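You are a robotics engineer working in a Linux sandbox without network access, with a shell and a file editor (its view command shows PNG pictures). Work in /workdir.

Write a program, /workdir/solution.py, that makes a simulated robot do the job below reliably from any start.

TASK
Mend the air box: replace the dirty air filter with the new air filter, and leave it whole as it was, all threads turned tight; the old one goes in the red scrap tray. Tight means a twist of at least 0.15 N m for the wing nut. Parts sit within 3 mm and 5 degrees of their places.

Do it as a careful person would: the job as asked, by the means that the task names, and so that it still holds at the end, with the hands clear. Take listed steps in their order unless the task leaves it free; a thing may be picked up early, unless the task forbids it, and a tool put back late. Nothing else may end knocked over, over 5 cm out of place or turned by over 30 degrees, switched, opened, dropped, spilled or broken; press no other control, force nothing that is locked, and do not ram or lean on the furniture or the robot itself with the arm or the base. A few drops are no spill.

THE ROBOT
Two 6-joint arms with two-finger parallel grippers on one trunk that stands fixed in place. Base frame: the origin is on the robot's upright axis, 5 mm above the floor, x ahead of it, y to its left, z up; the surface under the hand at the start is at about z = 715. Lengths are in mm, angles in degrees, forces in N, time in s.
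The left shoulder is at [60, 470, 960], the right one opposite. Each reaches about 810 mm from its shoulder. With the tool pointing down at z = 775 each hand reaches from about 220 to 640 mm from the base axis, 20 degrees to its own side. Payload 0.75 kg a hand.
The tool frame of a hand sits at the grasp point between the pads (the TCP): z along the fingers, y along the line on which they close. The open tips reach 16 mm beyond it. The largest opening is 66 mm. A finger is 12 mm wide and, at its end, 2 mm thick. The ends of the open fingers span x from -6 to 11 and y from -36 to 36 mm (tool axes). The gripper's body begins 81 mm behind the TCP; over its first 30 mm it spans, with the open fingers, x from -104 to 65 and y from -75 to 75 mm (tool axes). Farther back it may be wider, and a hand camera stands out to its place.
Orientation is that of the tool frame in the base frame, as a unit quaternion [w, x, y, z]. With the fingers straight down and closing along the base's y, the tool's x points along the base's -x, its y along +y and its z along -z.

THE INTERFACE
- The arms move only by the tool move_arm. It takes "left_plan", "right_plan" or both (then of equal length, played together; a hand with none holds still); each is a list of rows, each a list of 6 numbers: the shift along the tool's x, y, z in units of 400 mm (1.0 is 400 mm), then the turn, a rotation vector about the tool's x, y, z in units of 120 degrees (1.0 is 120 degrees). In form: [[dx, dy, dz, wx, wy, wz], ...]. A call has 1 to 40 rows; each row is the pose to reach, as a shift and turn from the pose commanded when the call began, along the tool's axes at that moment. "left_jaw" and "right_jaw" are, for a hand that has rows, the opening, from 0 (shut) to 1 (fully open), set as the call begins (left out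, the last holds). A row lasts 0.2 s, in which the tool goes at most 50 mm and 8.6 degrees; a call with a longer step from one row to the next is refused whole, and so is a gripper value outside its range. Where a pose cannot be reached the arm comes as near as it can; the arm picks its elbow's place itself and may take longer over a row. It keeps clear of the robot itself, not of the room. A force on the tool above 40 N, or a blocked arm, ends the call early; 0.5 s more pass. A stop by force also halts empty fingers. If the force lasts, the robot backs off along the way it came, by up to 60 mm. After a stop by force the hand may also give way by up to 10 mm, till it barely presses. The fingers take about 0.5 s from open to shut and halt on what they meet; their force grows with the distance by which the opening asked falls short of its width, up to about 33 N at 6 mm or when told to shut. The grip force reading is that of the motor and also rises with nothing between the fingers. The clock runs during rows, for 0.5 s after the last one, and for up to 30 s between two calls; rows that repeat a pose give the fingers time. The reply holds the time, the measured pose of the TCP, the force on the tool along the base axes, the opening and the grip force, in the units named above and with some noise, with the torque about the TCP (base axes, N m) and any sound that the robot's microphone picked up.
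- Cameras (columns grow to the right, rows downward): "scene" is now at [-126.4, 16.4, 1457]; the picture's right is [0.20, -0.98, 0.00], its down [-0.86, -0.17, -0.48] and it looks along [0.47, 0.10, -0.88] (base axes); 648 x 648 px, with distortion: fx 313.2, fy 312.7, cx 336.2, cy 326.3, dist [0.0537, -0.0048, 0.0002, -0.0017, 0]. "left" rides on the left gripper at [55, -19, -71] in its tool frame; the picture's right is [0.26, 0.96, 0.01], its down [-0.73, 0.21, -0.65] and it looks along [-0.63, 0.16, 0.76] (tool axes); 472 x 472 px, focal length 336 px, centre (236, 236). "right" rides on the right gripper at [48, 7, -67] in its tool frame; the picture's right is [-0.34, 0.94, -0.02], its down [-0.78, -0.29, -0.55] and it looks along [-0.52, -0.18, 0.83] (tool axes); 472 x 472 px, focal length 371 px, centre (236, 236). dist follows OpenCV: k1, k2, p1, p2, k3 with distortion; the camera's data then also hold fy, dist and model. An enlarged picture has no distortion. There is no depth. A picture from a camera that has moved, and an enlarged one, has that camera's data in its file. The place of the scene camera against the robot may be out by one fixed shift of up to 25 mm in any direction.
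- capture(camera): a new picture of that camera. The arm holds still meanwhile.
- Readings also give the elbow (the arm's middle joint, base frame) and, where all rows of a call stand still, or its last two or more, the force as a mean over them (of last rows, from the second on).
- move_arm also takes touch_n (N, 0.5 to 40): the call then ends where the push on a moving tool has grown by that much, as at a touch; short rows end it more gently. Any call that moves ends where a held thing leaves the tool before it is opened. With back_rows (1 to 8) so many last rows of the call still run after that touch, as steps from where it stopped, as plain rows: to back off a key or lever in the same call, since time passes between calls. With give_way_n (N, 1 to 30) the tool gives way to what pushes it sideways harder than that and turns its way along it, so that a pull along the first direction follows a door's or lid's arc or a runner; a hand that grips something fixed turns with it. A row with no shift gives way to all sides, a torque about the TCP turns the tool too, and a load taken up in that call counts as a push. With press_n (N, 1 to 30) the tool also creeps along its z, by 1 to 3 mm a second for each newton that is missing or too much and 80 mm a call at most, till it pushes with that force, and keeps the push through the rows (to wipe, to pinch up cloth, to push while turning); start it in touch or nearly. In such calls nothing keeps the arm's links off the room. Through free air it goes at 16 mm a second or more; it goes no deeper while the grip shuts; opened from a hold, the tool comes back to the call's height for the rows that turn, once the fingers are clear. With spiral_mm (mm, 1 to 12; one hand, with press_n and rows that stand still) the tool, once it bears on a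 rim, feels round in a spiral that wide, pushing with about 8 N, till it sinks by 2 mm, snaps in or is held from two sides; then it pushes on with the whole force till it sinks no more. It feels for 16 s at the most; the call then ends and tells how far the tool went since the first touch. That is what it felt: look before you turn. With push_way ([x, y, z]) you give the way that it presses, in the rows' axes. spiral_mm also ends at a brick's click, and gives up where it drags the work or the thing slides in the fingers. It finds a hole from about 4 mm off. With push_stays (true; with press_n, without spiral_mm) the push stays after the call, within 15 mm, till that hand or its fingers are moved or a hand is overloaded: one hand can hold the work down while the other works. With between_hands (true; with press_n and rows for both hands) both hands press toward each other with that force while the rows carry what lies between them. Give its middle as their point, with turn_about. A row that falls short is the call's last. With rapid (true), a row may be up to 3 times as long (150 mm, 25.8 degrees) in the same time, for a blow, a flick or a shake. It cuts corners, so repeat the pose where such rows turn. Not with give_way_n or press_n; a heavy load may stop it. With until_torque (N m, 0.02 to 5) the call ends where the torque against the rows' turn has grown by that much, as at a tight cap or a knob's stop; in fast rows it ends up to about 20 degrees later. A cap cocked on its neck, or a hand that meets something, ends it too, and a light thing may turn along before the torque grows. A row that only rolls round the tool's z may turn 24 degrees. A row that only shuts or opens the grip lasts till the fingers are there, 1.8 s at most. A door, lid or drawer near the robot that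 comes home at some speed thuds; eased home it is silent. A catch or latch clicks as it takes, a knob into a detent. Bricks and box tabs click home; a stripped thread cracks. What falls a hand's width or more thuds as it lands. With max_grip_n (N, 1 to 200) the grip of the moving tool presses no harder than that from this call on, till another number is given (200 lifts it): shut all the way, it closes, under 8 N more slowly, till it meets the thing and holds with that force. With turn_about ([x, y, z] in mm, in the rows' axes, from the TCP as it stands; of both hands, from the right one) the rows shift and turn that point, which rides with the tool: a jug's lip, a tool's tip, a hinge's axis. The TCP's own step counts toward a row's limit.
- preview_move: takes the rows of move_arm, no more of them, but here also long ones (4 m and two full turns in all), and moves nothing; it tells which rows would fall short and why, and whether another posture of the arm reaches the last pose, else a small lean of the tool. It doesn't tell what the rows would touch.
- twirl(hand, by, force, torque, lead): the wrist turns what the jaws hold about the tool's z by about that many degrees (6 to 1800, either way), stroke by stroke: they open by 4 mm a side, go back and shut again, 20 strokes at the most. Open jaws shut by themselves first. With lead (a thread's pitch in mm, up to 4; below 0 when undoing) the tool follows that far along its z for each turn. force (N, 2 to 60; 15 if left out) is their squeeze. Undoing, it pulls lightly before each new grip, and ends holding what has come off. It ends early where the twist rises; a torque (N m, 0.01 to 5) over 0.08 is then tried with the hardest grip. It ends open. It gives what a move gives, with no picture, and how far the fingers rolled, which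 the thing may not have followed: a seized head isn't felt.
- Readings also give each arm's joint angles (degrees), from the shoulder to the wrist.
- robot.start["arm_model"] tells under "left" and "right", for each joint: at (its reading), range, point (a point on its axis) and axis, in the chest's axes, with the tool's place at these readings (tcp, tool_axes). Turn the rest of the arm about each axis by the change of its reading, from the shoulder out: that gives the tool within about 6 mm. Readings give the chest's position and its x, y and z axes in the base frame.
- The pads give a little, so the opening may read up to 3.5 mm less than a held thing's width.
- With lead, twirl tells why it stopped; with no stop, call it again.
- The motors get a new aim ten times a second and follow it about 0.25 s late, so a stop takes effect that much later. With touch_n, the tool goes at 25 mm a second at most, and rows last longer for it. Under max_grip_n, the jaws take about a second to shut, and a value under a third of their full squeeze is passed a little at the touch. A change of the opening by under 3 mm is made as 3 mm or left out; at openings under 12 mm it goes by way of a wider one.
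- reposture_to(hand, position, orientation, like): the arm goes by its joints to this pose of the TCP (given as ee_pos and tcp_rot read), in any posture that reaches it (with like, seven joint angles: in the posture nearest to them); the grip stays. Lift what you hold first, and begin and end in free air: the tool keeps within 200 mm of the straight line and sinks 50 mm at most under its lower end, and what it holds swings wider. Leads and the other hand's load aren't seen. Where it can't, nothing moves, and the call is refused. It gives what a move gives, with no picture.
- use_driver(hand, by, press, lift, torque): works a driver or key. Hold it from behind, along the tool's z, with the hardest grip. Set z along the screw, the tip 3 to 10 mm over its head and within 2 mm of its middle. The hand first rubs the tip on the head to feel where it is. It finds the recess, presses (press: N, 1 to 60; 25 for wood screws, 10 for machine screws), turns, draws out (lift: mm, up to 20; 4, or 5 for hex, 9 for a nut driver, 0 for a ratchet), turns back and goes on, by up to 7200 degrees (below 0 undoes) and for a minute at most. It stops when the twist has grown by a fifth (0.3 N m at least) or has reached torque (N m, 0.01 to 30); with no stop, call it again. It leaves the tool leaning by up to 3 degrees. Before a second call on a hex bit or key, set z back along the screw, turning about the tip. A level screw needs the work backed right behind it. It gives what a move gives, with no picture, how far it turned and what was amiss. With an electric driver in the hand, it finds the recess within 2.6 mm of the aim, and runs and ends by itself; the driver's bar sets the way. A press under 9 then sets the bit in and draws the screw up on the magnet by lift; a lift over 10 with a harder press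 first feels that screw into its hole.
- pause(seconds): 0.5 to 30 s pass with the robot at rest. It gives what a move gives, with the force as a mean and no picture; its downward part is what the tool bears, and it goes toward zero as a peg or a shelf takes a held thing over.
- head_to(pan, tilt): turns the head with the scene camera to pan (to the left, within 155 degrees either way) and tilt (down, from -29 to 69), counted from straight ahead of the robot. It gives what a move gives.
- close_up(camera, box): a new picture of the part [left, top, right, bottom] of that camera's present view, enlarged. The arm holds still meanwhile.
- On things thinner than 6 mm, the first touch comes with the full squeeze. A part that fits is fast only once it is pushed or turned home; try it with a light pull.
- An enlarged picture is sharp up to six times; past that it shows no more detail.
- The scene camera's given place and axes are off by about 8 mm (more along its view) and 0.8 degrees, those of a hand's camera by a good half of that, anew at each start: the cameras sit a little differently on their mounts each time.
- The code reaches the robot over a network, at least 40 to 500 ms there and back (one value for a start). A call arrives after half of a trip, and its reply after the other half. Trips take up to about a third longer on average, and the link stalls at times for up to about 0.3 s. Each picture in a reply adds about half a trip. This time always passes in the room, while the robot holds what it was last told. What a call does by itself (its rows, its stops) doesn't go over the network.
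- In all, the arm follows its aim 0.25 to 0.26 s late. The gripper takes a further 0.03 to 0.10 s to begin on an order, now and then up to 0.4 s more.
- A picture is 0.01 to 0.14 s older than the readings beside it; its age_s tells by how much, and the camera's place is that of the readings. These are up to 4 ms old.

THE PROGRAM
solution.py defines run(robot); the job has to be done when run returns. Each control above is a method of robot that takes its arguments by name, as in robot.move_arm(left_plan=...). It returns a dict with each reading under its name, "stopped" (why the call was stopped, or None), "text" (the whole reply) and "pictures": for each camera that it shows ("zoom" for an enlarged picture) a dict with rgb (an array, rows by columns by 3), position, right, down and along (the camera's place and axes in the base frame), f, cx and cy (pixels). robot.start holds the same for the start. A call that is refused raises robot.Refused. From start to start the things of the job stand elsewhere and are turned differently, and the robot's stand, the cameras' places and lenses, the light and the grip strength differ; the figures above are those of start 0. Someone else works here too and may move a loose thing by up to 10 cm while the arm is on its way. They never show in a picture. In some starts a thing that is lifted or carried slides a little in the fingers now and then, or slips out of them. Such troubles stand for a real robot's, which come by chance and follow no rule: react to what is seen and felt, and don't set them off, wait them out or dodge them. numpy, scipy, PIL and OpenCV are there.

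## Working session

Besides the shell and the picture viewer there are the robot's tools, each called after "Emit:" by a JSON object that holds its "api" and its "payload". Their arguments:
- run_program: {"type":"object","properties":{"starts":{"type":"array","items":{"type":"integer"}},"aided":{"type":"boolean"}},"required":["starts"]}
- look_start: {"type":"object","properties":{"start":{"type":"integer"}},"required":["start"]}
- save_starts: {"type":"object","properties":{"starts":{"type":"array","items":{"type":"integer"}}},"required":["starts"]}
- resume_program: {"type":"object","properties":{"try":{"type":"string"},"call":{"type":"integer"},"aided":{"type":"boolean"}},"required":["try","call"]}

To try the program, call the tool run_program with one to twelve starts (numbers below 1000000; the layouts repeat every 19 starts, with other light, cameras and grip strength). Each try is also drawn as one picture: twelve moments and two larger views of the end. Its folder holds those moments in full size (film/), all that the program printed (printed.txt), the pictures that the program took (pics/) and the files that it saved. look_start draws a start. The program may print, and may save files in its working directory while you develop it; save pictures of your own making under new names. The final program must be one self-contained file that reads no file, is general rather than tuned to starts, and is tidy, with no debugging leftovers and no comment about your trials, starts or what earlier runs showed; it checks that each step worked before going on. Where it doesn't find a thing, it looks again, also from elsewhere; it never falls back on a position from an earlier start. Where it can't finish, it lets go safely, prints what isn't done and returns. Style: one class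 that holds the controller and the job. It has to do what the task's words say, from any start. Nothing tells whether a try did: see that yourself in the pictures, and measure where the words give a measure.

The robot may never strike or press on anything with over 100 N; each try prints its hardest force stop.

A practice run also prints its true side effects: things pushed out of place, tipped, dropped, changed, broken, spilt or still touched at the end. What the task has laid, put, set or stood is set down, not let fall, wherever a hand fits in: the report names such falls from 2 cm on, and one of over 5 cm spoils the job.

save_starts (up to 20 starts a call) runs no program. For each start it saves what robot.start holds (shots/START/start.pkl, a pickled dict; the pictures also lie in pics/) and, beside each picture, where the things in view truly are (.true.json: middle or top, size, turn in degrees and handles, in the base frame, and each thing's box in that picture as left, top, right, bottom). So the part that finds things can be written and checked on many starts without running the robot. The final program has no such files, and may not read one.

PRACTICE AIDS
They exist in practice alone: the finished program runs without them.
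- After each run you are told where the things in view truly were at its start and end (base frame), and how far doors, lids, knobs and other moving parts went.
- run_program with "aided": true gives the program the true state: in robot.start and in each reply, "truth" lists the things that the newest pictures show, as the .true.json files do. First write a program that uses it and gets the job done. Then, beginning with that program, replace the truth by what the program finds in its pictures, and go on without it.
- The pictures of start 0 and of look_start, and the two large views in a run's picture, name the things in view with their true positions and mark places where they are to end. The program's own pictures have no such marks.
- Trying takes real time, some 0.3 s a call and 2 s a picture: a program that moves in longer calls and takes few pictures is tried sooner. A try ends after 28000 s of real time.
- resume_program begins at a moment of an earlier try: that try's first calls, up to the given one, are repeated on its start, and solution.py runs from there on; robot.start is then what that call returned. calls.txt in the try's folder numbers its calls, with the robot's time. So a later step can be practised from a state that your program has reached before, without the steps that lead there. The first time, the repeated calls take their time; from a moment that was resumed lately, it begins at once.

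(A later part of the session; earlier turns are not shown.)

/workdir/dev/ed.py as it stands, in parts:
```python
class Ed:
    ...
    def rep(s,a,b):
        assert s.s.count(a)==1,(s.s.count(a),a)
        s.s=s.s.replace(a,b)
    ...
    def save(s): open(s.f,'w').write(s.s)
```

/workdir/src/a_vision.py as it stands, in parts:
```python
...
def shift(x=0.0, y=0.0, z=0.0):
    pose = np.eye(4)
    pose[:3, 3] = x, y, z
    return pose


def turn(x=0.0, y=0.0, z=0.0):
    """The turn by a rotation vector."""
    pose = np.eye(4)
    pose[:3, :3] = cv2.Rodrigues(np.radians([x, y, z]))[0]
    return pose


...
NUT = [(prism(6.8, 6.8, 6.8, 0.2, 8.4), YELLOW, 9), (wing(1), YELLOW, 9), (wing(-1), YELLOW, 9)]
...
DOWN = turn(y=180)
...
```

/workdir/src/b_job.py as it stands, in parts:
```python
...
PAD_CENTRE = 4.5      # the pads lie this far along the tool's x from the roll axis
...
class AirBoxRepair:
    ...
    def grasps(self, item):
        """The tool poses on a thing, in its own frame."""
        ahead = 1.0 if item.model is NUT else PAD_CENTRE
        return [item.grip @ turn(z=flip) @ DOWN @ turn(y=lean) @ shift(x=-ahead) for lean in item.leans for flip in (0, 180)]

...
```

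```bash
cd /workdir; sed -n 520,910p src/b_job.py
```

```text
            if (swept & ~self.table).any():
                continue
            self.note(self.box, pose)
            workable = self.reserve_spots()
            self.note(self.box, home)
            if workable:
                return pose
        raise RuntimeError("the box cannot be brought within reach")

    # ------------------------------------------------------------ handling

    def close_in(self, item, grasp):
        """Bring the open fingers round a thing, looking at it on the way."""
        planned = item.pose
        if abs(self.reading("opening") - 66) > 3:
            self.jaws(66)
        view = self.reachable(shift(z=75) @ planned @ grasp @ shift(x=20), planned[:3, 3])
        self.travel(view)
        self.settle(view, 8, 20)
        self.expect(item, 30, 12)
        if apart(item.pose, planned) > 35 or norm(turn_of(item.pose @ inv(planned))) > 15:
            raise InterruptedError(f"the {item.name} lies otherwise than planned for")
        self.settle(shift(z=36) @ item.pose @ grasp, 3)
        if item.gap < 66:
            self.jaws(item.gap)
        self.expect(item)
        goal = self.reachable(item.pose @ grasp)
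        if apart(goal, self.tool()) > 15:
            raise InterruptedError(f"the {item.name} has moved")
        self.settle(goal @ shift(z=-27), 2)
        for depth in (18, 9, 0):
            if self.lower(goal @ shift(z=-depth)) > 5:
                raise InterruptedError(f"the fingers met something at the {item.name}")
        self.settle(goal)

    def holds(self, width):
        return abs(self.reading("opening") - width) < 4

    def grip(self, width):
        self.jaws(0)
        return self.holds(width)

    def take(self, item):
        """Note that a thing is in the fingers, which have drawn it to their middle."""
        self.held, self.hold, item.where = item, inv(self.tool()) @ item.pose, "hand"
        middle = apply(self.hold, item.grip[:3, 3])
        across = self.hold[:3, abs(self.hold[1, :3]).argmax()]
        squaring = np.degrees(np.arcsin(np.cross(across, [0, np.sign(across[1]), 0])))
        self.hold = nudged(self.hold, np.r_[0, -middle[1], 0, squaring], middle)

    def release(self):
        item, self.held = self.held, None
        item.pose, item.where = self.tool() @ self.hold, "table"
        self.ease()
        self.let_go()

    def let_go(self):
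        self.jaws(min(self.reading("opening") + 20, 66))

    def withdraw(self):
        self.move(self.tool() @ shift(z=-35), 8)

    def set_down(self, item, goal, kind):
        """Carry the held thing to a place on the table or in the tray and stand it there."""
        middle = apply(goal, item.grip[:3, 3] / 2)
        self.travel(shift(z=20) @ self.reachable(goal @ inv(self.hold), middle), 20)
        self.sight_hold()
        target = self.reachable(goal @ inv(self.hold), middle)
        lowest = min(points[:, 2].min() for points, _, _ in placed(item.model, target @ self.hold))
        target = shift(z=goal[2, 3] - lowest) @ target
        self.settle(shift(z=min(45, (self.tool() - target)[2, 3])) @ target, 3)
        if self.lower(target, 14) > (23 if kind == "tray" else 11):
            self.table &= ~footprint(apply(goal, item.room) * 0.5 + goal[:3, 3] * 0.5)
            self.tray.where = None if kind == "tray" else "table"
            self.withdraw()
            raise InterruptedError(f"something lies where the {item.name} was to go")
        self.release()
        self.withdraw()
        item.pose, item.where, item.spot = level(item.pose), kind, None

    def sight_stud(self, nut):
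        """Where the stud's own outline puts the held nut's seat; the cover has play on the studs."""
        pic = self.hand_picture()
        self.sight_hold(pic)
        hide(pic, nut.model, self.tool() @ self.hold)
        if not self.sight(self.box, pic=pic):
            self.box.where = None
            raise InterruptedError("the air box is not where it was")
        seat = self.box.pose @ nut.seat
        seen, quality = fit(pic, placed(STUD, shift(z=-THREAD)), seat, [1, 1, 0.01, 0.01, 0.01, 0.01], (5, 3, 3))
        return shift(*(seen - seat)[:3, 3] * (quality > GOOD_FIT))

    def misalignment(self, item):
        """How the box's known pose has to change to agree with the scene camera's view of it under the held thing."""
        pic, held = self.scene_picture(self.box.pose), self.tool() @ self.hold
        hide(pic, fingers(self.reading("opening")) + [(prism(85, 75, 30, -200, -75, -15), None, 0)], self.tool())
        shown = self.model_of(self.box) + [(points, None, 20) for points, _, _ in placed(item.model, inv(self.box.pose) @ held)]
        box, box_quality = match(pic, shown, turned(self.box.pose, 6, 3), 25, 2.5, [8, 8, 0.05, 0.02, 0.02, 5])
        seen, quality = match(pic, item.model, turned(box @ inv(self.box.pose) @ held, 3, 3), 8, 1.5, [4, 4, 0.01, 0.01, 0.01, 3])
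        return held @ inv(seen) @ box @ inv(self.box.pose) if min(quality, box_quality) > GOOD_FIT else np.eye(4)

    def insert(self, item, seat):
        """Lower the held part into its seat; where it catches, lift it, look again and feel around."""
        correction, offset = np.eye(4), (0, 0)

        def tool_at(height):
            return shift(*offset, height) @ correction @ self.box.pose @ seat @ inv(self.hold)

        self.travel(tool_at(item.catch + 22), 20)
        self.sight_hold()
        if item.model is not NUT:
            self.settle(tool_at((self.tool() - tool_at(0))[2, 3]), 2.5)
            if self.lower(tool_at(item.catch + 8)) > 6:
                self.box.where = None
                raise InterruptedError(f"the {item.name} met something over its seat")
        for attempt, offset in enumerate(PROBES):
            if attempt in (0, 1, 8) and item.model is NUT:
                self.settle(tool_at(item.catch + 22), 1.5)
                correction = self.sight_stud(item)
            elif attempt in (0, 1, 8):
                self.sight_hold()
                correction = self.misalignment(item)
            self.settle(tool_at(item.catch + 4), 0.6, 5)
            self.lower(tool_at(0), 2)
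            if self.sight_hold():
                foot = apply(self.tool() @ self.hold, item.model[0][0][:28])[:, 2] - (self.box.pose @ seat)[2, 3]
                height = max(foot.mean(), foot.max() - 2)
                if height < item.catch / 2:
                    return
                self.note(self.box, shift(z=0.7 * np.clip(height - item.catch, -2, 3)) @ self.box.pose)
            self.move(tool_at(item.catch + 5), 3)
        raise InterruptedError(f"the {item.name} does not go into its seat")

    def check_seated(self, item):
        """See from the side whether a part sits in its place."""
        self.stow()
        pic = self.scene_picture(self.box.pose)
        shown = self.model_of(self.box) + placed(item.model, item.seat, cue=False)
        box, box_quality = match(pic, shown, turned(self.box.pose, 6, 3), 25, 2.5, [8, 8, 0.05, 0.02, 0.02, 5])
        seen, quality = match(pic, item.model, [box @ item.seat], 8, 1.5, [4, 4, 0.1, 4, 4, 4])
        error = inv(box @ item.seat) @ seen
        if min(quality, box_quality) < GOOD_FIT or norm(error[:3, 3]) > 4.5 or norm(turn_of(error)) > 3.5:
            raise InterruptedError(f"the {item.name} does not sit right")
        item.where = "box"

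    def transfer(self, item, where):
        """Take a thing one leg toward a place; tells whether it is there."""
        if item.where == where:
            return True
        arm, grasp, goal, kind = self.route(item, where)
        self.use(arm)
        anchor = self.tray if kind == "tray" else self.box
        relative = inv(anchor.pose) @ goal
        skew = arm.skew
        if not self.held:
            if kind == "tray":
                self.travel(self.reachable(shift(z=130) @ goal @ grasp @ shift(x=45), goal[:3, 3]))
                self.expect(self.tray, 30, 12)
                self.tray.pose = level(shift(z=(self.box.pose - self.tray.pose)[2, 3]) @ self.tray.pose)
            elif kind == "box" and item.model is not NUT:
                self.view_box(shift(z=-item.seat[2, 3]) @ goal @ turn(z=yaw_of(grasp @ DOWN)))
                self.settle(shift(z=25) @ self.box.pose @ relative @ grasp, 1.5)
                self.expect(self.box, 5, 0)
            skew = arm.skew
            if item.model is NUT and item.where == "box":
                self.unscrew(item)
            else:
                self.close_in(item, grasp)
                if not self.grip(item.width):
                    raise InterruptedError(f"the fingers missed the {item.name}")
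                self.take(item)
                self.move(shift(z=18) @ self.tool(), 4)
            if kind == "table":
                goal = self.route(item, where)[2] if where == "table" else goal
        if kind != "table":
            arm.skew = skew
        if kind == "box":
            self.insert(item, relative)
            self.release()
            if item.model is NUT:
                item.where = "box"
            else:
                self.withdraw()
                self.check_seated(item)
        else:
            self.set_down(item, anchor.pose @ relative if kind == "tray" else goal, kind)
        return item.where == where

    def slide_box(self, goal):
        """Slide the shut box over the table by its tube."""
        way = (goal - self.box.pose)[:2, 3]
        self.use(min(self.arms, key=lambda arm: max(self.stretch(arm, pose) for pose in (goal, self.box.pose))))
        self.view_box()
        start, goal = self.box.pose, shift(*way) @ self.box.pose
        heading = np.degrees(np.arctan2(way[1], way[0])) - yaw_of(self.box.pose)
        grasps = [self.box.grip @ turn(z=heading + flip) @ DOWN @ shift(x=-PAD_CENTRE) for flip in (90, 270)]
        self.close_in(self.box, min(grasps, key=lambda grasp: abs(self.roll(self.box.pose @ grasp))))
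        self.jaws(0)
        grasp = inv(self.box.pose) @ level(self.tool() @ DOWN) @ DOWN
        target = shift(z=(self.box.pose - goal)[2, 3]) @ goal @ grasp
        self.move(target, 4)
        self.move(shift(*(target - self.tool())[:2, 3]) @ target, 4)
        self.note(self.box, shift(z=(self.box.pose - goal)[2, 3]) @ goal)
        self.ease()
        self.jaws(66)
        self.withdraw()
        self.drawn += way
        self.view_box(span=25, spin=12)
        self.drawn += (self.box.pose - start)[:2, 3] - way

    # ------------------------------------------------------------ the wing nuts

    def on_nut(self, nut, grasp, way):
        """Of the two upright tool poses for a grasp of a nut, the one that leaves the wrist most roll this way."""
        poses = [level(nut.pose) @ turn(z=flip) @ grasp for flip in (0, 180)]
        return min(poses, key=lambda pose: way * self.roll(pose) + 1000 * (abs(self.roll(pose)) > ROLL_LIMIT - 10))

    def face_nut(self, nut, grasp, way):
        """With the fingers round a nut on its stud: open, wind the wrist back, look, and get ready to grip.

        Each grip drags the loose box a little toward the hand, so the hand stays on the side that it came from.
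        """
        if self.reading("opening") < WING_SPAN + 11:
            self.jaws(WING_SPAN + 14)
        self.spin(self.roll(self.on_nut(nut, grasp, way)) - self.roll(self.tool()))
        nut.pose = level(nut.pose)
        self.expect(nut, 5, 90, 0.3)
        creep = (nut.pose - self.box.pose @ nut.seat)[:2, 3]
        goal = shift(*np.clip(-0.3 * creep, -1, 1)) @ self.on_nut(nut, grasp, way)
        if abs(self.roll(goal) - self.roll(self.tool())) > 15:
            self.spin(self.roll(goal) - self.roll(self.tool()))
        self.settle(goal)

    def grip_wings(self, nut, way):
        self.face_nut(nut, WING_GRASP, way)
        return self.grip(WING_SPAN)

    def wrench(self, nut, way, strokes):
        """Inch a nut round by its body, the fingers' edges behind its wings; tells whether it got tight."""
        self.face_nut(nut, nut.grip @ turn(z=22 * way) @ DOWN @ shift(x=-PAD_CENTRE), way)
        self.grip(nut.width)
        self.ease()
        twists = [0, 0]
        for _ in range(strokes):
            angle = -way * (5 if max(twists[-2:]) < TIGHT / 2 else 2.5)
            step = shift(x=PAD_CENTRE) @ turn(z=angle) @ shift(x=-PAD_CENTRE)
            if self.play([[*step[:3, 3], 0, 0, angle]]) or self.reading("opening") > nut.width + 7:
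                break
            twists.append(self.reading("ft_torque")[2])
            if np.mean(twists[-3:]) > TIGHT or twists[-1] > 1.35 * TIGHT:
                return True
        return False

    def roll_left(self, way):
        return min(180, ROLL_LIMIT - way * self.roll(self.tool()))

    def centre_camera(self, nut):
        """Refine the camera's place against the roll axis from two looks at a nut, half a turn apart."""
        places = []
        for roll in (90, -90):
            self.spin(roll - self.roll(self.tool()))
            self.expect(nut, 5, 0, 0.3)
            places.append(apply(nut.pose, [0, 0, 9]))
        error = self.tool()[:3, :3].T @ (places[1] - places[0]) / 2
        self.arm.mount = shift(*np.clip(-error[:2], -2, 2)) @ self.arm.mount

    def reach_nut(self, nut):
        """Come down round a nut that is on its stud."""
        self.use(min(self.arms, key=lambda arm: self.stretch(arm, nut.pose)))
        pic = self.view_box()
        self.sight(nut, 4, 90, 0.3, pic)
        grasp = min((self.on_nut(nut, WING_GRASP, way) for way in (1, -1)), key=lambda pose: abs(self.roll(pose)))
        self.travel(shift(z=30) @ grasp)
        self.settle(shift(z=30) @ grasp, 2)
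        pic = self.expect(self.box, 6, 0)
        if not self.sight(nut, 6, 90, 0.3, pic):
            nut.where = None
            raise InterruptedError(f"the {nut.name} is not on its stud")
        self.jaws(WING_SPAN + 14)
        grasp = frame((nut.pose @ WING_GRASP)[:3, 3], grasp)
        self.settle(shift(z=18) @ grasp, 1.5)
        self.lower(grasp)
        self.settle(grasp)
        self.centre_camera(nut)

    def unscrew(self, nut):
        """Turn a nut off in half turns and lift it clear of its stud."""
        self.reach_nut(nut)
        self.wrench(nut, 1, 8)
        undone = 0
        for _ in range(30):
            if not self.grip_wings(nut, 1):
                continue
            hold, angle = inv(self.tool()) @ nut.pose, self.roll_left(1)
            self.ease()
            self.spin(angle)
            nut.pose = self.tool() @ hold
            if not self.holds(WING_SPAN):
                continue
            undone += angle
            if undone > 360 * THREAD + 90:
                low = self.tool()
                self.move(shift(z=8) @ low, 2)
                if (self.tool() - low)[2, 3] > 4:
                    nut.pose = self.tool() @ hold
                    self.take(nut)
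                    return
                self.move(low, 2)
        raise RuntimeError(f"the {nut.name} does not come off")

    def screw_on(self, nut):
        """Run a nut down that rests on its stud between the open fingers, and tighten it."""
        rises = []
        for _ in range(36):
            if not self.grip_wings(nut, -1):
                continue
            rises.append((nut.pose - self.box.pose @ nut.seat)[2, 3] + THREAD)
            hold, angle = inv(self.tool()) @ nut.pose, self.roll_left(-1)
            if len(rises) < 3 or rises[-1] > rises[0] - 0.7:
                self.move(shift(z=-2) @ self.tool(), 2)
            else:
                self.ease()
            if len(rises) < 2 * THREAD - 2:
                stopped = self.spin(-angle, 15, until_torque=0.15)
            else:
                stopped = any(self.spin(-angle / 2, 3, until_torque=0.1) for _ in range(2))
            nut.pose = self.tool() @ hold
            if (stopped or not self.holds(WING_SPAN)) and self.wrench(nut, -1, 26):
                break
        else:
            raise RuntimeError(f"the {nut.name} does not get tight")
        self.jaws(WING_SPAN + 14)
        self.ease()
        self.withdraw()
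        return True

    def fasten(self, nut):
        """Take a nut one leg toward being tight on its stud; tells whether it is."""
        if nut.where == "box":
            self.reach_nut(nut)
        return self.transfer(nut, "box") and self.screw_on(nut)

    # ------------------------------------------------------------ the whole job

    def persist(self, step, *arguments):
        """Repeat a step till it is done, starting over when a thing slips, is moved or catches."""
        for _ in range(10):
            try:
                for item in self.things:
                    if item.where is None:
                        self.find(item)
                if step(*arguments):
                    return
            except InterruptedError as trouble:
                print(f"Starting over: {trouble}.")
                if not self.held and self.arm.out:
                    self.ease()
                    self.let_go()
                    self.withdraw()
        raise RuntimeError("it failed too often")

    def draw_near(self):
        """Slide the box to where the hands can do the job; tells whether it is there."""
        start, place = self.box.pose, self.working_place()
        if apart(place, start) > 1:
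            self.slide_box(place)
        return apart(place, start) <= 1

    def push_back(self):
        """Slide the box back by as much as it was drawn near; tells whether that is done."""
        if norm(self.drawn) > 15:
            self.slide_box(shift(*-self.drawn) @ self.box.pose)
        return norm(self.drawn) <= 15

    def run(self):
        self.survey()
        self.persist(self.draw_near)
        for nut in self.nuts:
            self.persist(self.transfer, nut, "table")
        self.persist(self.transfer, self.cover, "table")
        self.persist(self.transfer, self.old, "tray")
        self.persist(self.transfer, self.new, "box")
        self.persist(self.transfer, self.cover, "box")
        for nut in self.nuts:
            self.persist(self.fasten, nut)
        self.persist(self.push_back)
        self.stow()


def run(robot):
    AirBoxRepair(robot).run()
```

```bash
cd /workdir; cat src/c_debug.py; cat mk.sh; cat dev/ed.py; cat dev/st.py; cat dev/r2.py; ls runs | tail -20; df -h . | tail -1; nproc
```

```text
# ======================= DEBUG =======================
import pickle as _pk, traceback as _tb, time as _time, sys as _sys
np.set_printoptions(precision=1,suppress=True,linewidth=220)
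_LOG=open('log.txt','w'); _J=[None]; _N=[0]; _C=[0]; _REC=[]; _P=[0]
def log(*a): print(f'[{_C[0]}]',*a,file=_LOG,flush=True)
def v6(T): return np.r_[T[:3,3],turn_of(T)]
def v4(T): return np.r_[T[:3,3],yaw_of(T),tilt_of(T)]
_picture=picture
def picture(data):
    p=_picture(data); p.rgb=data['rgb']; p.call=_C[0]; p.idx=_P[0]; _P[0]+=1; return p
_match=match
def match(pic,model,guesses,span,step,doubt):
    T,q=_match(pic,model,guesses,span,step,doubt); f=_sys._getframe(1); it=f.f_locals.get('item') or _J[0].held
    tag=f.f_code.co_name+'_'+(it.name.replace(' ','') if it else '')
    _shot(pic,model,T,q,tag,guesses[0]); return T,q
def _shot(pic,model,T,q,tag,g):
    im=(255*(pic.rgb[...,::-1]/255.)**.65).astype(np.uint8); im[pic.clear<.5,2]=70; im=cv2.resize(im,None,fx=1.5,fy=1.5,interpolation=cv2.INTER_CUBIC)
    for u in (traced(pic,model,T)[1]+.5)*1.5-.5:
        if abs(u).max()<5000: cv2.circle(im,tuple(np.round(u*16).astype(int)),16,(0,255,0),-1,cv2.LINE_AA,4)
    cv2.imwrite(f'{_N[0]:03d}_{tag}.jpg',im); log(f'  #{_N[0]} {tag} q {q:.2f} at',v4(T),'chg',np.r_[(T-g)[:3,3],turn_of(T@inv(g))])
    _REC.append(dict(n=_N[0],tag=tag,call=pic.call,idx=pic.idx,cam=pic.pose,f=pic.focal,c=pic.centre,T=T,g=g,q=q,model=model,tool=_J[0].tool(),opening=_J[0].reading('opening'),clear=np.packbits(pic.clear>.5))); _N[0]+=1
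def _wrap(name,after=None):
    f=getattr(AirBoxRepair,name)
    def g(self,*a,**k):
        d=[getattr(x,'name',x) for x in a if not isinstance(x,np.ndarray) and not hasattr(x,'planes') and not callable(x)]
        if after is None: log(name,*d,self.arm.name,'t',self.state['time'])
        if name in ('persist','screw_on','find'): _pk.dump({k:v for k,v in vars(self).items() if k not in ('robot','state')},open(f'state_{_C[0]}.pk','wb'))
        try: r=f(self,*a,**k)
        except Exception as e:
            if name in ('transfer','screw_on','slide_box','find'): log('!!',name,repr(e),'\n      TRUTH',_tr(self,'filter','nut','cover','black air','scrap tray'))
            raise
        if after: 
            t=after(self,r,*a)
            if t is not None: log('  '+name,*t)
        return r
    setattr(AirBoxRepair,name,g)
def _tr(s,*names): return [(t['name'],t['centre'],t['yaw'],t['tilt']) for t in s.state.get('truth',[]) if any(n in t['name'] for n in names)]
for _n in 'persist screw_on slide_box transfer find calibrate unscrew insert set_down check_seated close_in wrench fasten'.split():
    if hasattr(AirBoxRepair,_n): _wrap(_n)
_wrap('route',lambda s,r,*a:(a[0].name,r[0].name,'lean %.0f'%tilt_of(r[1]@DOWN),v4(r[2]),r[3]) if _sys._getframe(2).f_code.co_name!='reserve_spots' else None)
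_wrap('working_place',lambda s,r:(v4(s.box.pose),v4(r),[None if p.spot is None else v4(p.spot)[[0,1,3]] for p in s.parts]))
_wrap('lower',lambda s,r,*a:('%.1f'%r,'xy',(s.tool()-a[0])[:2,3],s.reading('wrist_force')) if len(a)>1 or r>3 else None)
_wrap('grip',lambda s,r,*a:(s.reading('opening'),s.reading('finger_force'),s.tool()[:3,3]) if a[0]!=30 or not r else None)
_wrap('play',lambda s,r,*a:('W o',s.reading('opening'),'T',s.reading('ft_torque')[2],'F',s.reading('wrist_force'),apply(s.tool(),[4.5,0,0])) if _sys._getframe(2).f_code.co_name=='wrench' else None)
def print(*a,**k):
    import builtins
    if k or a==('CRASH',): builtins.print(*a,**k)
    else: log('PRINT',*a)
_wrap('sight_hold',lambda s,r,*a:(r,v6(s.hold@s.held.grip@DOWN)[:3],'tilt',lean_of(s.hold@DOWN)[:2]))
_wrap('sight_stud',lambda s,r,n:(r[:3,3],))
_wrap('misalignment',lambda s,r,*a:(v6(inv(s.box.pose)@r@s.box.pose),))
_wrap('centre_camera',lambda s,r,*a:(s.arm.mount[:3,3],turn_of(s.arm.skew)))
_wrap('calibrate',lambda s,r,*a:(s.arm.mount[:3,3],turn_of(s.arm.skew)))
_wrap('spin',lambda s,r,*a:('%.0f'%a[0],'q6',s.reading('joint angles')[6],'o',s.reading('opening'),'T',s.reading('ft_torque')[2],'F',s.reading('wrist_force'),s.tool()[:3,3]) if s.reading('opening')<36 else None)
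_wrap('settle',lambda s,r,*a:('poor',v6(inv(s.reachable(a[0]))@s.tool())) if norm((inv(s.reachable(a[0]))@s.tool())[:3,3]*[1,1,.6])>(a[1] if len(a)>1 else 1) else None)
_call=AirBoxRepair.call
def _c(self,control,**k):
    r=_call(self,control,**k); _C[0]+=1
    ex=[l for l in r['text'].split('\n') if l and not l.startswith(('time','left_','right_','chest','head pan','taken','stops so far')) and 'joints allow' not in l] if control=='move_arm' else []
    if ex or r['stopped']: log('  TEXT',r['stopped'],ex)
    return r
AirBoxRepair.call=_c
def _restore(job,folder,n,start):
    st=_pk.load(open(f'/workdir/runs/{folder}/state_{n}.pk','rb')); vars(job).update(st)
    for x in job.filters: x.model=FILTER
    for x in job.nuts: x.model=NUT
def run(robot):
    if 'arm_model' not in robot.start or 'scene' not in robot.start.get('pictures',{}):
        st=_pk.load(open('/workdir/shots/3/start.pkl','rb')); robot.start.setdefault('arm_model',st['arm_model']); robot.start['pictures']=st['pictures']
    job=_J[0]=AirBoxRepair(robot); t=_time.time()
    try: _main(job)
    except Exception: log(_tb.format_exc()); print('CRASH')
    finally: _pk.dump(_REC,open('rec.pk','wb')); log('END real %.0f cpu %.0f'%(_time.time()-t,_time.process_time()))
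def _main(job): job.run()
#!/bin/bash
cd /workdir; cat src/a_vision.py src/b_job.py src/c_debug.py "$@" > solution.py; python3 -c "import ast;ast.parse(open('/workdir/solution.py').read())"
class Ed:
    def __init__(s,f): s.f='/workdir/src/'+f; s.s=open(s.f).read()
    def rep(s,a,b):
        assert s.s.count(a)==1,(s.s.count(a),a)
        s.s=s.s.replace(a,b)
    def cut(s,a,b,new):
        i=s.s.index(a); j=s.s.index(b,i+1); s.s=s.s[:i]+new+s.s[j:]
    def save(s): open(s.f,'w').write(s.s)
import sys,glob,re
for d in sorted(glob.glob(f'/workdir/runs/{sys.argv[1]}_*'),key=lambda x:int(x.split('start')[-1])):
    L=open(d+'/log.txt').read().split('\n')
    print('==',d.split('/')[-1],L[-2][:60])
    ins=[];tw=[];cur=None
    for i,l in enumerate(L):
        if '] insert' in l: cur=[l.split()[2][:3],0]; ins.append(cur)
        if re.match(r'\[\d+\] (check_seated|screw_on|!!|transfer)',l): cur=None
        if cur and '  lower' in l: cur[1]+=1
        if '] wrench' in l and ' -1 ' in l:
            t=[]
            for m in L[i+1:]:
                if re.match(r'\[\d+\] \w',m): break
                x=re.search(r'play W .* T (\S+)',m)
                if x: t.append(float(x.group(1)))
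            tw.append((len(t),t[-3:]))
        if '!!' in l or 'Error' in l: print('   ',l[:150])
        if 'TEXT' in l and 'torque grew' not in l: print('   ',l[:150])
    print('    ins',ins,'tw',tw)
def _main(job):
    s=job; s.survey()
    for nut,ways in zip(s.nuts,((1,1,-1,-1,-1),(-1,1,1))):
      s.reach_nut(nut); z=(s.box.pose@nut.seat)[2,3]-THREAD
      for way in ways:
        s.face_nut(nut,way,43*way,PAD_CENTRE)
        s.spin(-10*way); s.jaws(18); out=[]
        for k in range(25):
            s.play([[0,0,0,0,0,-2*way]])
            out.append((s.reading('ft_torque')[2],s.reading('opening'),s.reading('finger_force'),s.reading('wrist_force')[2],s.tool()[2,3]-z))
            if s.reading('ft_torque')[2]>.55: break
        np.set_printoptions(precision=2,linewidth=300); log('WAY',way,'\n',np.array(out).T); np.set_printoptions(precision=1)
        s.hand_picture()
      s.jaws(44); s.expect(nut,5,90,.3); s.withdraw()
007_start13
007_start7
008_start3
009_start3
010_start3
011_start3
012_start0
012_start15
013_start0
014_start0
015_start0
016_start3
017_start0
017_start1
017_start2
017_start3
017_start4
017_start5
017_start6
017_start7
/dev/vda        252G  3.5G   78G   5% /
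2
```

```bash
cd /workdir/dev; python3 - <<'E'
from ed import Ed
e=Ed('b_job.py')
e.rep('''        ahead = 1.0 if item.model is NUT else PAD_CENTRE
        return [item.grip @ turn(z=flip) @ DOWN @ turn(y=lean) @ shift(x=-ahead) for lean in item.leans for flip in (0, 180)]''','''        return [item.grip @ turn(z=flip) @ DOWN @ turn(y=lean) @ shift(x=-PAD_CENTRE)
                for lean in item.leans for flip in (0, 180)]''')
e.save()
E
cd ..; ./mk.sh
```

```text
(no output)
```

Emit:
{"api": "run_program", "payload": {"starts": [2,3,4,5,6,7,8,9], "aided": true}}

```text
start 2: the program ran to its end; ended at 852 s after 514 calls; force stops 0; side effects: none; picture: runs/018_start2/film.png
truly, at the start (base frame, mm): black air box middle [277.0, -25.0, 769.0], turned -94.0 degrees; new air filter middle [411.0, -217.0, 751.0], turned 124.0 degrees; grey air box cover middle [277.0, -25.0, 796.0], turned -94.0 degrees; wing nut middle [282.0, 38.0, 812.0], turned -94.0 degrees; wing nut middle [272.0, -89.0, 812.0], turned -94.0 degrees; scrap top [306.0, 224.0, 727.0], turned -91.0 degrees; red scrap tray middle [306.0, 224.0, 741.0], turned -91.0 degrees; valve spring middle [526.0, -80.0, 742.0], turned -87.0 degrees; small rag middle [702.0, -87.0, 901.0], its own corners [[641.0, -57.0, 894.0], [663.0, -131.0, 880.0], [763.0, -117.0, 913.0], [744.0, -38.0, 905.0]], 79% lying open; T-handle scraper middle [734.0, 245.0, 918.0], turned 162.0 degrees; yellow cloth middle [262.0, -513.0, 741.0], its own corners [[204.0, -453.0, 724.0], [243.0, -543.0, 724.0], [354.0, -594.0, 724.0], [374.0, -483.0, 733.0]], 24% lying open; cream-handled pick middle [730.0, 219.0, 917.0], turned -20.0 degrees; air box leaflet middle [520.0, 443.0, 857.0], turned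 -88.0 degrees; narrow oily rag middle [721.0, 12.0, 905.0], its own corners [[645.0, 1.0, 891.0], [716.0, -65.0, 899.0], [791.0, 20.0, 925.0], [717.0, 86.0, 919.0]], 76% lying open
truly, at the end (base frame, mm): black air box middle [276.0, -25.0, 769.0], turned -94.0 degrees; new air filter middle [277.0, -24.0, 765.0], turned 86.0 degrees; grey air box cover middle [275.0, -25.0, 796.0], turned -94.0 degrees; wing nut middle [420.0, 94.0, 732.0], turned -2.0 degrees; wing nut middle [303.0, -201.0, 732.0], turned -90.0 degrees; dirty air filter middle [310.0, 215.0, 755.0], turned -90.0 degrees; scrap top [306.0, 224.0, 727.0], turned -91.0 degrees; yellow cloth middle [262.0, -513.0, 741.0], its own corners [[204.0, -453.0, 724.0], [243.0, -543.0, 724.0], [354.0, -594.0, 724.0], [374.0, -483.0, 733.0]], 24% lying open; air box leaflet middle [520.0, 443.0, 857.0], turned -88.0 degrees; blue tray middle [488.0, -549.0, 737.0], turned -90.0 degrees; red scrap tray middle [306.0, 224.0, 741.0], turned -91.0 degrees
CRASH

start 3: the program ran to its end; ended at 1352 s after 804 calls; force stops 0; side effects: none; picture: runs/018_start3/film.png
truly, at the start (base frame, mm): black air box middle [385.0, 147.0, 760.0], turned -157.0 degrees; new air filter middle [422.0, -179.0, 743.0], turned -84.0 degrees; grey air box cover middle [385.0, 147.0, 788.0], turned -157.0 degrees; wing nut middle [444.0, 172.0, 803.0], turned -157.0 degrees; wing nut middle [326.0, 123.0, 803.0], turned -157.0 degrees; scrap top [309.0, 381.0, 719.0], turned -64.0 degrees; valve spring middle [499.0, -22.0, 734.0], turned -113.0 degrees; red scrap tray middle [309.0, 381.0, 732.0], turned -64.0 degrees; air box leaflet middle [506.0, 527.0, 848.0], turned -86.0 degrees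; T-handle scraper middle [738.0, 370.0, 909.0], turned 167.0 degrees; cream-handled pick middle [736.0, 343.0, 908.0], turned -15.0 degrees; small rag middle [726.0, 40.0, 892.0], its own corners [[663.0, 66.0, 885.0], [689.0, -6.0, 872.0], [788.0, 14.0, 904.0], [764.0, 91.0, 896.0]], 79% lying open; narrow oily rag middle [738.0, 140.0, 896.0], its own corners [[663.0, 125.0, 882.0], [738.0, 63.0, 890.0], [807.0, 152.0, 916.0], [730.0, 213.0, 910.0]], 76% lying open; cylinder head middle [778.0, 499.0, 954.0], turned -100.0 degrees
truly, at the end (base frame, mm): black air box middle [384.0, 154.0, 760.0], turned -159.0 degrees; grey air box cover middle [384.0, 154.0, 788.0], turned -159.0 degrees; wing nut middle [443.0, 177.0, 803.0], turned -89.0 degrees; wing nut middle [324.0, 131.0, 803.0], turned -99.0 degrees; dirty air filter middle [315.0, 378.0, 747.0], turned 117.0 degrees; scrap top [309.0, 381.0, 719.0], turned -64.0 degrees; yellow cloth middle [315.0, -414.0, 732.0], its own corners [[253.0, -357.0, 716.0], [298.0, -444.0, 716.0], [411.0, -488.0, 716.0], [424.0, -376.0, 724.0]], 24% lying open; air box leaflet middle [484.0, 558.0, 847.0], turned -89.0 degrees; red scrap tray middle [309.0, 381.0, 732.0], turned -64.0 degrees; blue tray middle [543.0, -435.0, 729.0], turned -86.0 degrees

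start 4: the program ran to its end; ended at 1496 s after 904 calls; force stops 1, the hardest at 43 N; side effects: none; picture: runs/018_start4/film.png
truly, at the start (base frame, mm): black air box middle [404.0, 36.0, 766.0], turned -160.0 degrees; new air filter middle [416.0, -225.0, 749.0], turned 11.0 degrees; grey air box cover middle [404.0, 36.0, 794.0], turned -160.0 degrees; wing nut middle [464.0, 57.0, 809.0], turned -160.0 degrees; wing nut middle [344.0, 14.0, 809.0], turned -160.0 degrees; scrap top [347.0, 324.0, 725.0], turned -66.0 degrees; red scrap tray middle [347.0, 324.0, 738.0], turned -66.0 degrees; valve spring middle [589.0, -47.0, 740.0], turned -94.0 degrees; T-handle scraper middle [794.0, 259.0, 915.0], turned 178.0 degrees; cream-handled pick middle [798.0, 232.0, 914.0], turned -4.0 degrees; air box leaflet middle [572.0, 497.0, 854.0], turned -87.0 degrees; small rag middle [768.0, -44.0, 898.0], its own corners [[706.0, -16.0, 891.0], [729.0, -89.0, 878.0], [829.0, -73.0, 910.0], [808.0, 5.0, 902.0]], 79% lying open
truly, at the end (base frame, mm): black air box middle [402.0, 43.0, 766.0], turned -159.0 degrees; grey air box cover middle [402.0, 43.0, 794.0], turned -159.0 degrees; wing nut middle [462.0, 66.0, 809.0], turned 82.0 degrees; wing nut middle [342.0, 20.0, 809.0], turned -6.0 degrees; dirty air filter middle [345.0, 321.0, 753.0], turned 114.0 degrees; scrap top [347.0, 324.0, 725.0], turned -66.0 degrees; yellow cloth middle [338.0, -481.0, 738.0], its own corners [[279.0, -421.0, 722.0], [320.0, -510.0, 722.0], [431.0, -559.0, 722.0], [449.0, -448.0, 730.0]], 24% lying open; red scrap tray middle [347.0, 324.0, 738.0], turned -66.0 degrees; air box leaflet middle [572.0, 497.0, 854.0], turned -87.0 degrees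; blue tray middle [565.0, -511.0, 735.0], turned -89.0 degrees

start 5: the program ran to its end; ended at 1428 s after 986 calls; force stops 1, the hardest at 42 N; side effects: polishing cloth is still touched; picture: runs/018_start5/film.png
truly, at the start (base frame, mm): black air box middle [418.0, -56.0, 760.0], turned -145.0 degrees; new air filter middle [367.0, -282.0, 743.0], turned 12.0 degrees; grey air box cover middle [418.0, -56.0, 788.0], turned -145.0 degrees; wing nut middle [470.0, -19.0, 803.0], turned -145.0 degrees; wing nut middle [365.0, -94.0, 803.0], turned -145.0 degrees; scrap top [554.0, 280.0, 719.0], turned -83.0 degrees; valve spring middle [501.0, -316.0, 734.0], turned -160.0 degrees; small rag middle [677.0, -308.0, 892.0], its own corners [[642.0, -249.0, 885.0], [620.0, -323.0, 871.0], [711.0, -366.0, 904.0], [739.0, -290.0, 896.0]], 79% lying open; red scrap tray middle [554.0, 280.0, 732.0], turned -83.0 degrees
truly, at the end (base frame, mm): black air box middle [412.0, -60.0, 760.0], turned -153.0 degrees; grey air box cover middle [412.0, -59.0, 788.0], turned -154.0 degrees; wing nut middle [470.0, -31.0, 803.0], turned 14.0 degrees; wing nut middle [355.0, -88.0, 803.0], turned -34.0 degrees; dirty air filter middle [560.0, 278.0, 747.0], turned -82.0 degrees; scrap top [554.0, 280.0, 719.0], turned -83.0 degrees; blue tray middle [219.0, -606.0, 729.0], turned -121.0 degrees; rusty wheel ramp middle [610.0, -645.0, 775.0], turned -123.0 degrees; valve spring middle [501.0, -316.0, 734.0], turned -160.0 degrees

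start 6: the program ran to its end; ended at 1180 s after 718 calls; force stops 1, the hardest at 40 N; side effects: none; picture: runs/018_start6/film.png
truly, at the start (base frame, mm): black air box middle [286.0, -2.0, 763.0], turned -97.0 degrees; new air filter middle [489.0, -265.0, 745.0], turned -78.0 degrees; grey air box cover middle [286.0, -2.0, 790.0], turned -97.0 degrees; wing nut middle [294.0, 61.0, 806.0], turned -97.0 degrees; wing nut middle [278.0, -66.0, 806.0], turned -97.0 degrees; scrap top [307.0, 310.0, 721.0], turned -92.0 degrees; red scrap tray middle [307.0, 310.0, 735.0], turned -92.0 degrees; T-handle scraper middle [767.0, 265.0, 911.0], turned 178.0 degrees; air box leaflet middle [544.0, 434.0, 850.0], turned -90.0 degrees
truly, at the end (base frame, mm): black air box middle [277.0, 23.0, 763.0], turned -96.0 degrees; grey air box cover middle [276.0, 22.0, 792.0], turned -96.0 degrees; wing nut middle [342.0, 7.0, 725.0], turned -42.0 degrees; wing nut middle [309.0, -178.0, 726.0], turned 88.0 degrees; dirty air filter middle [308.0, 300.0, 749.0], turned -93.0 degrees; scrap top [307.0, 310.0, 721.0], turned -92.0 degrees; yellow cloth middle [274.0, -491.0, 734.0], its own corners [[216.0, -430.0, 718.0], [254.0, -520.0, 718.0], [364.0, -573.0, 718.0], [386.0, -462.0, 727.0]], 24% lying open; blue tray middle [499.0, -530.0, 731.0], turned -91.0 degrees
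CRASH

start 7: the program ran to its end; ended at 1623 s after 1128 calls; force stops 0; side effects: none; picture: runs/018_start7/film.png
truly, at the start (base frame, mm): black air box middle [461.0, 10.0, 761.0], turned -176.0 degrees; new air filter middle [437.0, -312.0, 744.0], turned -14.0 degrees; grey air box cover middle [461.0, 10.0, 789.0], turned -176.0 degrees; wing nut middle [525.0, 15.0, 804.0], turned -176.0 degrees; wing nut middle [398.0, 6.0, 804.0], turned -176.0 degrees; scrap top [671.0, 255.0, 720.0], turned -103.0 degrees; red scrap tray middle [671.0, 255.0, 733.0], turned -103.0 degrees
truly, at the end (base frame, mm): black air box middle [466.0, 10.0, 761.0], turned 174.0 degrees; new air filter middle [465.0, 9.0, 758.0], turned -6.0 degrees; grey air box cover middle [466.0, 11.0, 789.0], turned 174.0 degrees; wing nut middle [530.0, 4.0, 804.0], turned 55.0 degrees; wing nut middle [402.0, 16.0, 804.0], turned 40.0 degrees; dirty air filter middle [677.0, 267.0, 748.0], turned -179.0 degrees; scrap top [671.0, 255.0, 720.0], turned -103.0 degrees; blue tray middle [241.0, -560.0, 730.0], turned -129.0 degrees; rusty wheel ramp middle [597.0, -664.0, 776.0], turned -129.0 degrees

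start 8: the program ran to its end; ended at 1409 s after 807 calls; force stops 1, the hardest at 40 N; side effects: none; picture: runs/018_start8/film.png
truly, at the start (base frame, mm): black air box middle [294.0, 41.0, 763.0], turned -90.0 degrees; new air filter middle [468.0, -157.0, 745.0], turned 173.0 degrees; grey air box cover middle [294.0, 41.0, 790.0], turned -90.0 degrees; wing nut middle [294.0, 105.0, 806.0], turned -90.0 degrees; wing nut middle [294.0, -23.0, 806.0], turned -90.0 degrees; scrap top [288.0, 320.0, 721.0], turned -80.0 degrees; air box leaflet middle [482.0, 445.0, 850.0], turned -81.0 degrees; T-handle scraper middle [739.0, 263.0, 911.0], turned 179.0 degrees; cylinder head middle [752.0, 398.0, 957.0], turned -88.0 degrees; cream-handled pick middle [743.0, 237.0, 910.0], turned -4.0 degrees; red scrap tray middle [288.0, 320.0, 735.0], turned -80.0 degrees; valve spring middle [594.0, -179.0, 736.0], turned -98.0 degrees; low wooden stool middle [786.0, 358.0, 812.0], turned -88.0 degrees; small rag middle [726.0, -47.0, 895.0], its own corners [[662.0, -24.0, 888.0], [693.0, -95.0, 874.0], [790.0, -69.0, 907.0], [761.0, 7.0, 898.0]], 79% lying open; narrow oily rag middle [732.0, 54.0, 898.0], its own corners [[658.0, 34.0, 884.0], [737.0, -23.0, 893.0], [801.0, 71.0, 918.0], [719.0, 127.0, 913.0]], 76% lying open; petrol bottle middle [868.0, 429.0, 1007.0], turned -88.0 degrees
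truly, at the end (base frame, mm): black air box middle [293.0, 42.0, 763.0], turned -89.0 degrees; grey air box cover middle [294.0, 42.0, 790.0], turned -89.0 degrees; wing nut middle [291.0, 106.0, 806.0], turned -22.0 degrees; wing nut middle [294.0, -22.0, 806.0], turned 91.0 degrees; dirty air filter middle [293.0, 312.0, 749.0], turned -80.0 degrees; scrap top [288.0, 320.0, 721.0], turned -80.0 degrees; yellow cloth middle [345.0, -525.0, 734.0], its own corners [[279.0, -473.0, 718.0], [330.0, -557.0, 718.0], [446.0, -594.0, 718.0], [451.0, -481.0, 727.0]], 24% lying open; air box leaflet middle [482.0, 445.0, 850.0], turned -81.0 degrees; red scrap tray middle [288.0, 320.0, 735.0], turned -80.0 degrees

start 9: the program ran to its end; ended at 1405 s after 837 calls; force stops 0; side effects: none; picture: runs/018_start9/film.png
truly, at the start (base frame, mm): black air box middle [382.0, 104.0, 762.0], turned -101.0 degrees; new air filter middle [574.0, -206.0, 744.0], turned -7.0 degrees; grey air box cover middle [382.0, 104.0, 789.0], turned -101.0 degrees; wing nut middle [394.0, 167.0, 805.0], turned -101.0 degrees; wing nut middle [370.0, 41.0, 805.0], turned -101.0 degrees; scrap top [382.0, 321.0, 720.0], turned -103.0 degrees; red scrap tray middle [382.0, 321.0, 734.0], turned -103.0 degrees; air box leaflet middle [608.0, 507.0, 850.0], turned -89.0 degrees; T-handle scraper middle [830.0, 253.0, 911.0], turned 177.0 degrees; cream-handled pick middle [832.0, 227.0, 910.0], turned -5.0 degrees; cylinder head middle [847.0, 387.0, 956.0], turned -90.0 degrees
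truly, at the end (base frame, mm): black air box middle [378.0, 107.0, 762.0], turned -102.0 degrees; grey air box cover middle [378.0, 106.0, 790.0], turned -102.0 degrees; wing nut middle [391.0, 169.0, 805.0], turned 49.0 degrees; wing nut middle [365.0, 44.0, 805.0], turned -141.0 degrees; dirty air filter middle [386.0, 324.0, 748.0], turned -102.0 degrees; scrap top [382.0, 321.0, 720.0], turned -103.0 degrees; yellow cloth middle [357.0, -476.0, 734.0], its own corners [[299.0, -416.0, 717.0], [339.0, -506.0, 717.0], [449.0, -557.0, 717.0], [469.0, -446.0, 726.0]], 24% lying open; red scrap tray middle [382.0, 321.0, 734.0], turned -103.0 degrees; air box leaflet middle [608.0, 507.0, 850.0], turned -89.0 degrees
```

```bash
cd /workdir; python3 dev/st.py 018
```

```text
== 018_start2 [514] END real 815 cpu 34
    [496] !! transfer InterruptedError('the cover does not sit right') 
    [499] !! transfer InterruptedError('the air box is not where it was') 
    [514] !! find RuntimeError('cannot find the air box') 
        raise RuntimeError(f"cannot find the {item.name}")
    RuntimeError: cannot find the air box
    ins [['new', 1], ['cov', 7]] tw []
== 018_start3 [804] END real 1315 cpu 34
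    ins [['new', 2], ['cov', 2], ['fir', 2], ['sec', 1]] tw [(18, [0.36, 0.39, 0.7]), (21, [0.42, 0.46, 0.52])]
== 018_start4 [904] END real 1402 cpu 38
    [299]   TEXT stopped in row 6 (left hand): the force on the tool passed its limit at 43 N (the readings are from after the stop); the commanded pose i
    [299] !! transfer InterruptedError('the arm was stopped: stopped in row 6 (left hand): the force on the tool passed its limit at 43 N (the readings ar
    [360]   TEXT stopped in row 6 (left hand): the held thing left the tool; the commanded pose is now the measured one ['stopped in row 6 (left hand): th
    [360] !! transfer InterruptedError('the dirty filter slipped out of the fingers') 
    [702] !! transfer InterruptedError('the second wing nut lies otherwise than planned for') 
    ins [['new', 7], ['cov', 1], ['fir', 1], ['sec', 3]] tw [(14, [0.48, 0.46, 0.5]), (9, [0.45, 0.46, 0.49])]
== 018_start5 [986] END real 3292 cpu 42
    [177]   TEXT stopped in row 6 (right hand): the force on the tool passed its limit at 42 N (the readings are from after the stop); the commanded pose 
    [177] !! transfer InterruptedError('the arm was stopped: stopped in row 6 (right hand): the force on the tool passed its limit at 42 N (the readings a
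    [492]   TEXT stopped in row 12 (right hand): the held thing left the tool; the commanded pose is now the measured one ['stopped in row 12 (right hand)
    [492] !! transfer InterruptedError('the cover slipped out of the fingers') 
    [953]   TEXT None ["right hand out of reach, approached as far as the arm can: row 1 (row 1: the arm can't take that pose from this posture; short by 
    ins [['new', 1], ['cov', 0], ['cov', 1], ['fir', 1], ['sec', 8]] tw [(13, [0.48, 0.47, 0.46]), (13, [0.45, 0.48, 0.51])]
== 018_start6 [718] END real 1025 cpu 35
    [491] !! screw_on InterruptedError('the first wing nut is not where it was') 
    [520] !! transfer InterruptedError('the fingers met something at the first wing nut') 
    [528]   TEXT None ['left hand out of reach, approached as far as the arm can: row 6 (row 6: joint 2 at its end (1 is at the shoulder); short by 9.0 mm
    [545] !! transfer InterruptedError('the fingers met something at the first wing nut') 
    [553]   TEXT None ['left hand out of reach, approached as far as the arm can: row 6 (row 6: joint 2 at its end (1 is at the shoulder); short by 9.0 mm
    [562] !! transfer InterruptedError('the first wing nut has moved') 
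    [579]   TEXT None ['left hand out of reach, approached as far as the arm can: row 4 (row 4: joint 2 at its end (1 is at the shoulder); short by 10.0 m
    [584] !! transfer InterruptedError('the first wing nut has moved') 
    [609] !! transfer InterruptedError('the first wing nut has moved') 
    [625]   TEXT stopped in row 7 (left hand): the force on the tool passed its limit at 40 N (the readings are from after the stop); the commanded pose i
    [625] !! transfer InterruptedError('the arm was stopped: stopped in row 7 (left hand): the force on the tool passed its limit at 40 N (the readings ar
    [639]   TEXT None ['left hand out of reach, approached as far as the arm can: row 1 (row 1: joint 2 at its end (1 is at the shoulder); short by 33.0 m
    [648] !! transfer InterruptedError('the first wing nut has moved') 
    [651]   TEXT None ['left hand out of reach, approached as far as the arm can: row 2 (row 2: joint 2 at its end (1 is at the shoulder); short by 5.0 mm
    [653]   TEXT None ['left hand out of reach, approached as far as the arm can: row 1 (row 1: joint 2 at its end (1 is at the shoulder); short by 20.0 m
    [654]   TEXT None ['left hand out of reach, approached as far as the arm can: row 1 (row 1: joint 2 at its end (1 is at the shoulder); short by 33.0 m
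    [655]   TEXT None ['left hand out of reach, approached as far as the arm can: row 1 (row 1: joint 2 at its end (1 is at the shoulder); short by 33.0 m
    [656]   TEXT None ['left hand out of reach, approached as far as the arm can: row 1 (row 1: joint 2 at its end (1 is at the shoulder); short by 27.0 m
    [657]   TEXT None ['left hand out of reach, approached as far as the arm can: row 1 (row 1: the arm is stretched; short by 31.0 mm and 1.0 degrees)']
    [658]   TEXT None ['left hand out of reach, approached as far as the arm can: row 1 (row 1: the arm is stretched; short by 34.0 mm and 2.0 degrees)']
    [659]   TEXT None ['left hand out of reach, approached as far as the arm can: row 1 (row 1: the arm is stretched; short by 20.0 mm and 1.0 degrees)']
    [660]   TEXT None ['left hand out of reach, approached as far as the arm can: row 1 (row 1: the arm is stretched; short by 22.0 mm and 1.0 degrees)']
    [661]   TEXT None ['left hand out of reach, approached as far as the arm can: row 1 (row 1: the arm is stretched; short by 24.0 mm and 1.0 degrees)']
    [663]   TEXT None ['left hand out of reach, approached as far as the arm can: row 1 (row 1: the arm is stretched; short by 11.0 mm and 1.0 degrees)']
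    [665]   TEXT None ['left hand out of reach, approached as far as the arm can: row 1 (row 1: the arm is stretched; short by 17.0 mm and 0.0 degrees)']
    [667]   TEXT None ['left hand out of reach, approached as far as the arm can: row 2 (row 2: the arm is stretched; short by 33.0 mm and 1.0 degrees)']
    [668]   TEXT None ['left hand out of reach, approached as far as the arm can: row 1 (row 1: the arm is stretched; short by 35.0 mm and 1.0 degrees)']
    [669]   TEXT None ['left hand out of reach, approached as far as the arm can: row 3 (row 3: the arm is stretched; short by 7.0 mm and 1.0 degrees)']
    [670]   TEXT None ['left hand out of reach, approached as far as the arm can: row 1 (row 1: the arm is stretched; short by 24.0 mm and 1.0 degrees)']
    [671]   TEXT None ['left hand out of reach, approached as far as the arm can: row 3 (row 3: the arm is stretched; short by 6.0 mm and 1.0 degrees)']
    [672]   TEXT None ['left hand out of reach, approached as far as the arm can: row 2 (row 2: the arm is stretched; short by 45.0 mm and 2.0 degrees)']
    [674]   TEXT None ['left hand out of reach, approached as far as the arm can: row 4 (row 4: the arm is stretched; short by 19.0 mm and 1.0 degrees)']
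    [676]   TEXT None ['left hand out of reach, approached as far as the arm can: row 2 (row 2: the arm is stretched; short by 36.0 mm and 2.0 degrees)']
    [680]   TEXT None ['left hand out of reach, approached as far as the arm can: row 5 (row 5: the arm is stretched; short by 35.0 mm and 2.0 degrees)']
    [682]   TEXT None ['left hand out of reach, approached as far as the arm can: row 3 (row 3: the arm is stretched; short by 45.0 mm and 2.0 degrees)']
    [683]   TEXT None ['left hand out of reach, approached as far as the arm can: row 1 (row 1: the arm is stretched; short by 23.0 mm and 3.0 degrees)']
    [684]   TEXT None ['left hand out of reach, approached as far as the arm can: row 1 (row 1: the arm is stretched; short by 23.0 mm and 1.0 degrees)']
    [692] !! transfer InterruptedError('the fingers met something at the first wing nut') 
    [693]   TEXT None ['left hand out of reach, approached as far as the arm can: row 4 (row 4: the arm is stretched; short by 33.0 mm and 2.0 degrees)']
    [695]   TEXT None ['left hand out of reach, approached as far as the arm can: row 1 (row 1: the arm is stretched; short by 11.0 mm and 1.0 degrees)']
    [697]   TEXT None ['left hand out of reach, approached as far as the arm can: row 1 (row 1: the arm is stretched; short by 11.0 mm and 1.0 degrees)']
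    [698]   TEXT None ['left hand out of reach, approached as far as the arm can: row 3 (row 3: the arm is stretched; short by 12.0 mm and 1.0 degrees)']
    [700]   TEXT None ['left hand out of reach, approached as far as the arm can: row 5 (row 5: the arm is stretched; short by 44.0 mm and 2.0 degrees)']
    [702]   TEXT None ['left hand out of reach, approached as far as the arm can: row 4 (row 4: the arm is stretched; short by 34.0 mm and 2.0 degrees)']
    [704]   TEXT None ['left hand out of reach, approached as far as the arm can: row 6 (row 6: the arm is stretched; short by 43.0 mm and 3.0 degrees)']
    [706]   TEXT None ['left hand out of reach, approached as far as the arm can: row 5 (row 5: the arm is stretched; short by 24.0 mm and 2.0 degrees)']
    [708]   TEXT None ['left hand out of reach, approached as far as the arm can: row 8 (row 8: the arm is stretched; short by 4.0 mm and 0.0 degrees)']
    [710]   TEXT None ['left hand out of reach, approached as far as the arm can: row 7 (row 7: the arm is stretched; short by 22.0 mm and 2.0 degrees)']
    [713]   TEXT None ['left hand out of reach, approached as far as the arm can: row 6 (row 6: joint 6 at its end (1 is at the shoulder); short by 22.0 m
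    [715] !! transfer InterruptedError('the first wing nut lies otherwise than planned for') 
    [716]   TEXT None ['left hand out of reach, approached as far as the arm can: row 4 (row 4: joint 6 at its end (1 is at the shoulder); short by 23.0 m
    [718]   TEXT None ['left hand out of reach, approached as far as the arm can: row 2 (row 2: joint 6 at its end (1 is at the shoulder); short by 22.0 m
        raise RuntimeError("it failed too often")
    RuntimeError: it failed too often
    ins [['new', 1], ['cov', 1], ['fir', 2]] tw []
== 018_start7 [1128] END real 3602 cpu 48
    [648] !! transfer InterruptedError('the new filter does not go into its seat') 
    ins [['new', 18], ['new', 4], ['cov', 1], ['fir', 2], ['sec', 1]] tw [(11, [0.44, 0.49, 0.52]), (10, [0.46, 0.48, 0.56])]
== 018_start8 [807] END real 1329 cpu 36
    [462]   TEXT stopped in row 3 (left hand): the force on the tool passed its limit at 40 N (the readings are from after the stop); the commanded pose i
    [462] !! transfer InterruptedError('the arm was stopped: stopped in row 3 (left hand): the force on the tool passed its limit at 40 N (the readings ar
    [469] !! transfer InterruptedError('the first wing nut is not where it was') 
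    ins [['new', 1], ['cov', 1], ['fir', 1], ['sec', 2]] tw [(12, [0.46, 0.43, 0.5]), (10, [0.44, 0.5, 0.55])]
== 018_start9 [837] END real 1307 cpu 34
    ins [['new', 1], ['cov', 1], ['fir', 4], ['sec', 2]] tw [(13, [0.45, 0.4, 0.54]), (15, [0.4, 0.46, 0.56])]
```

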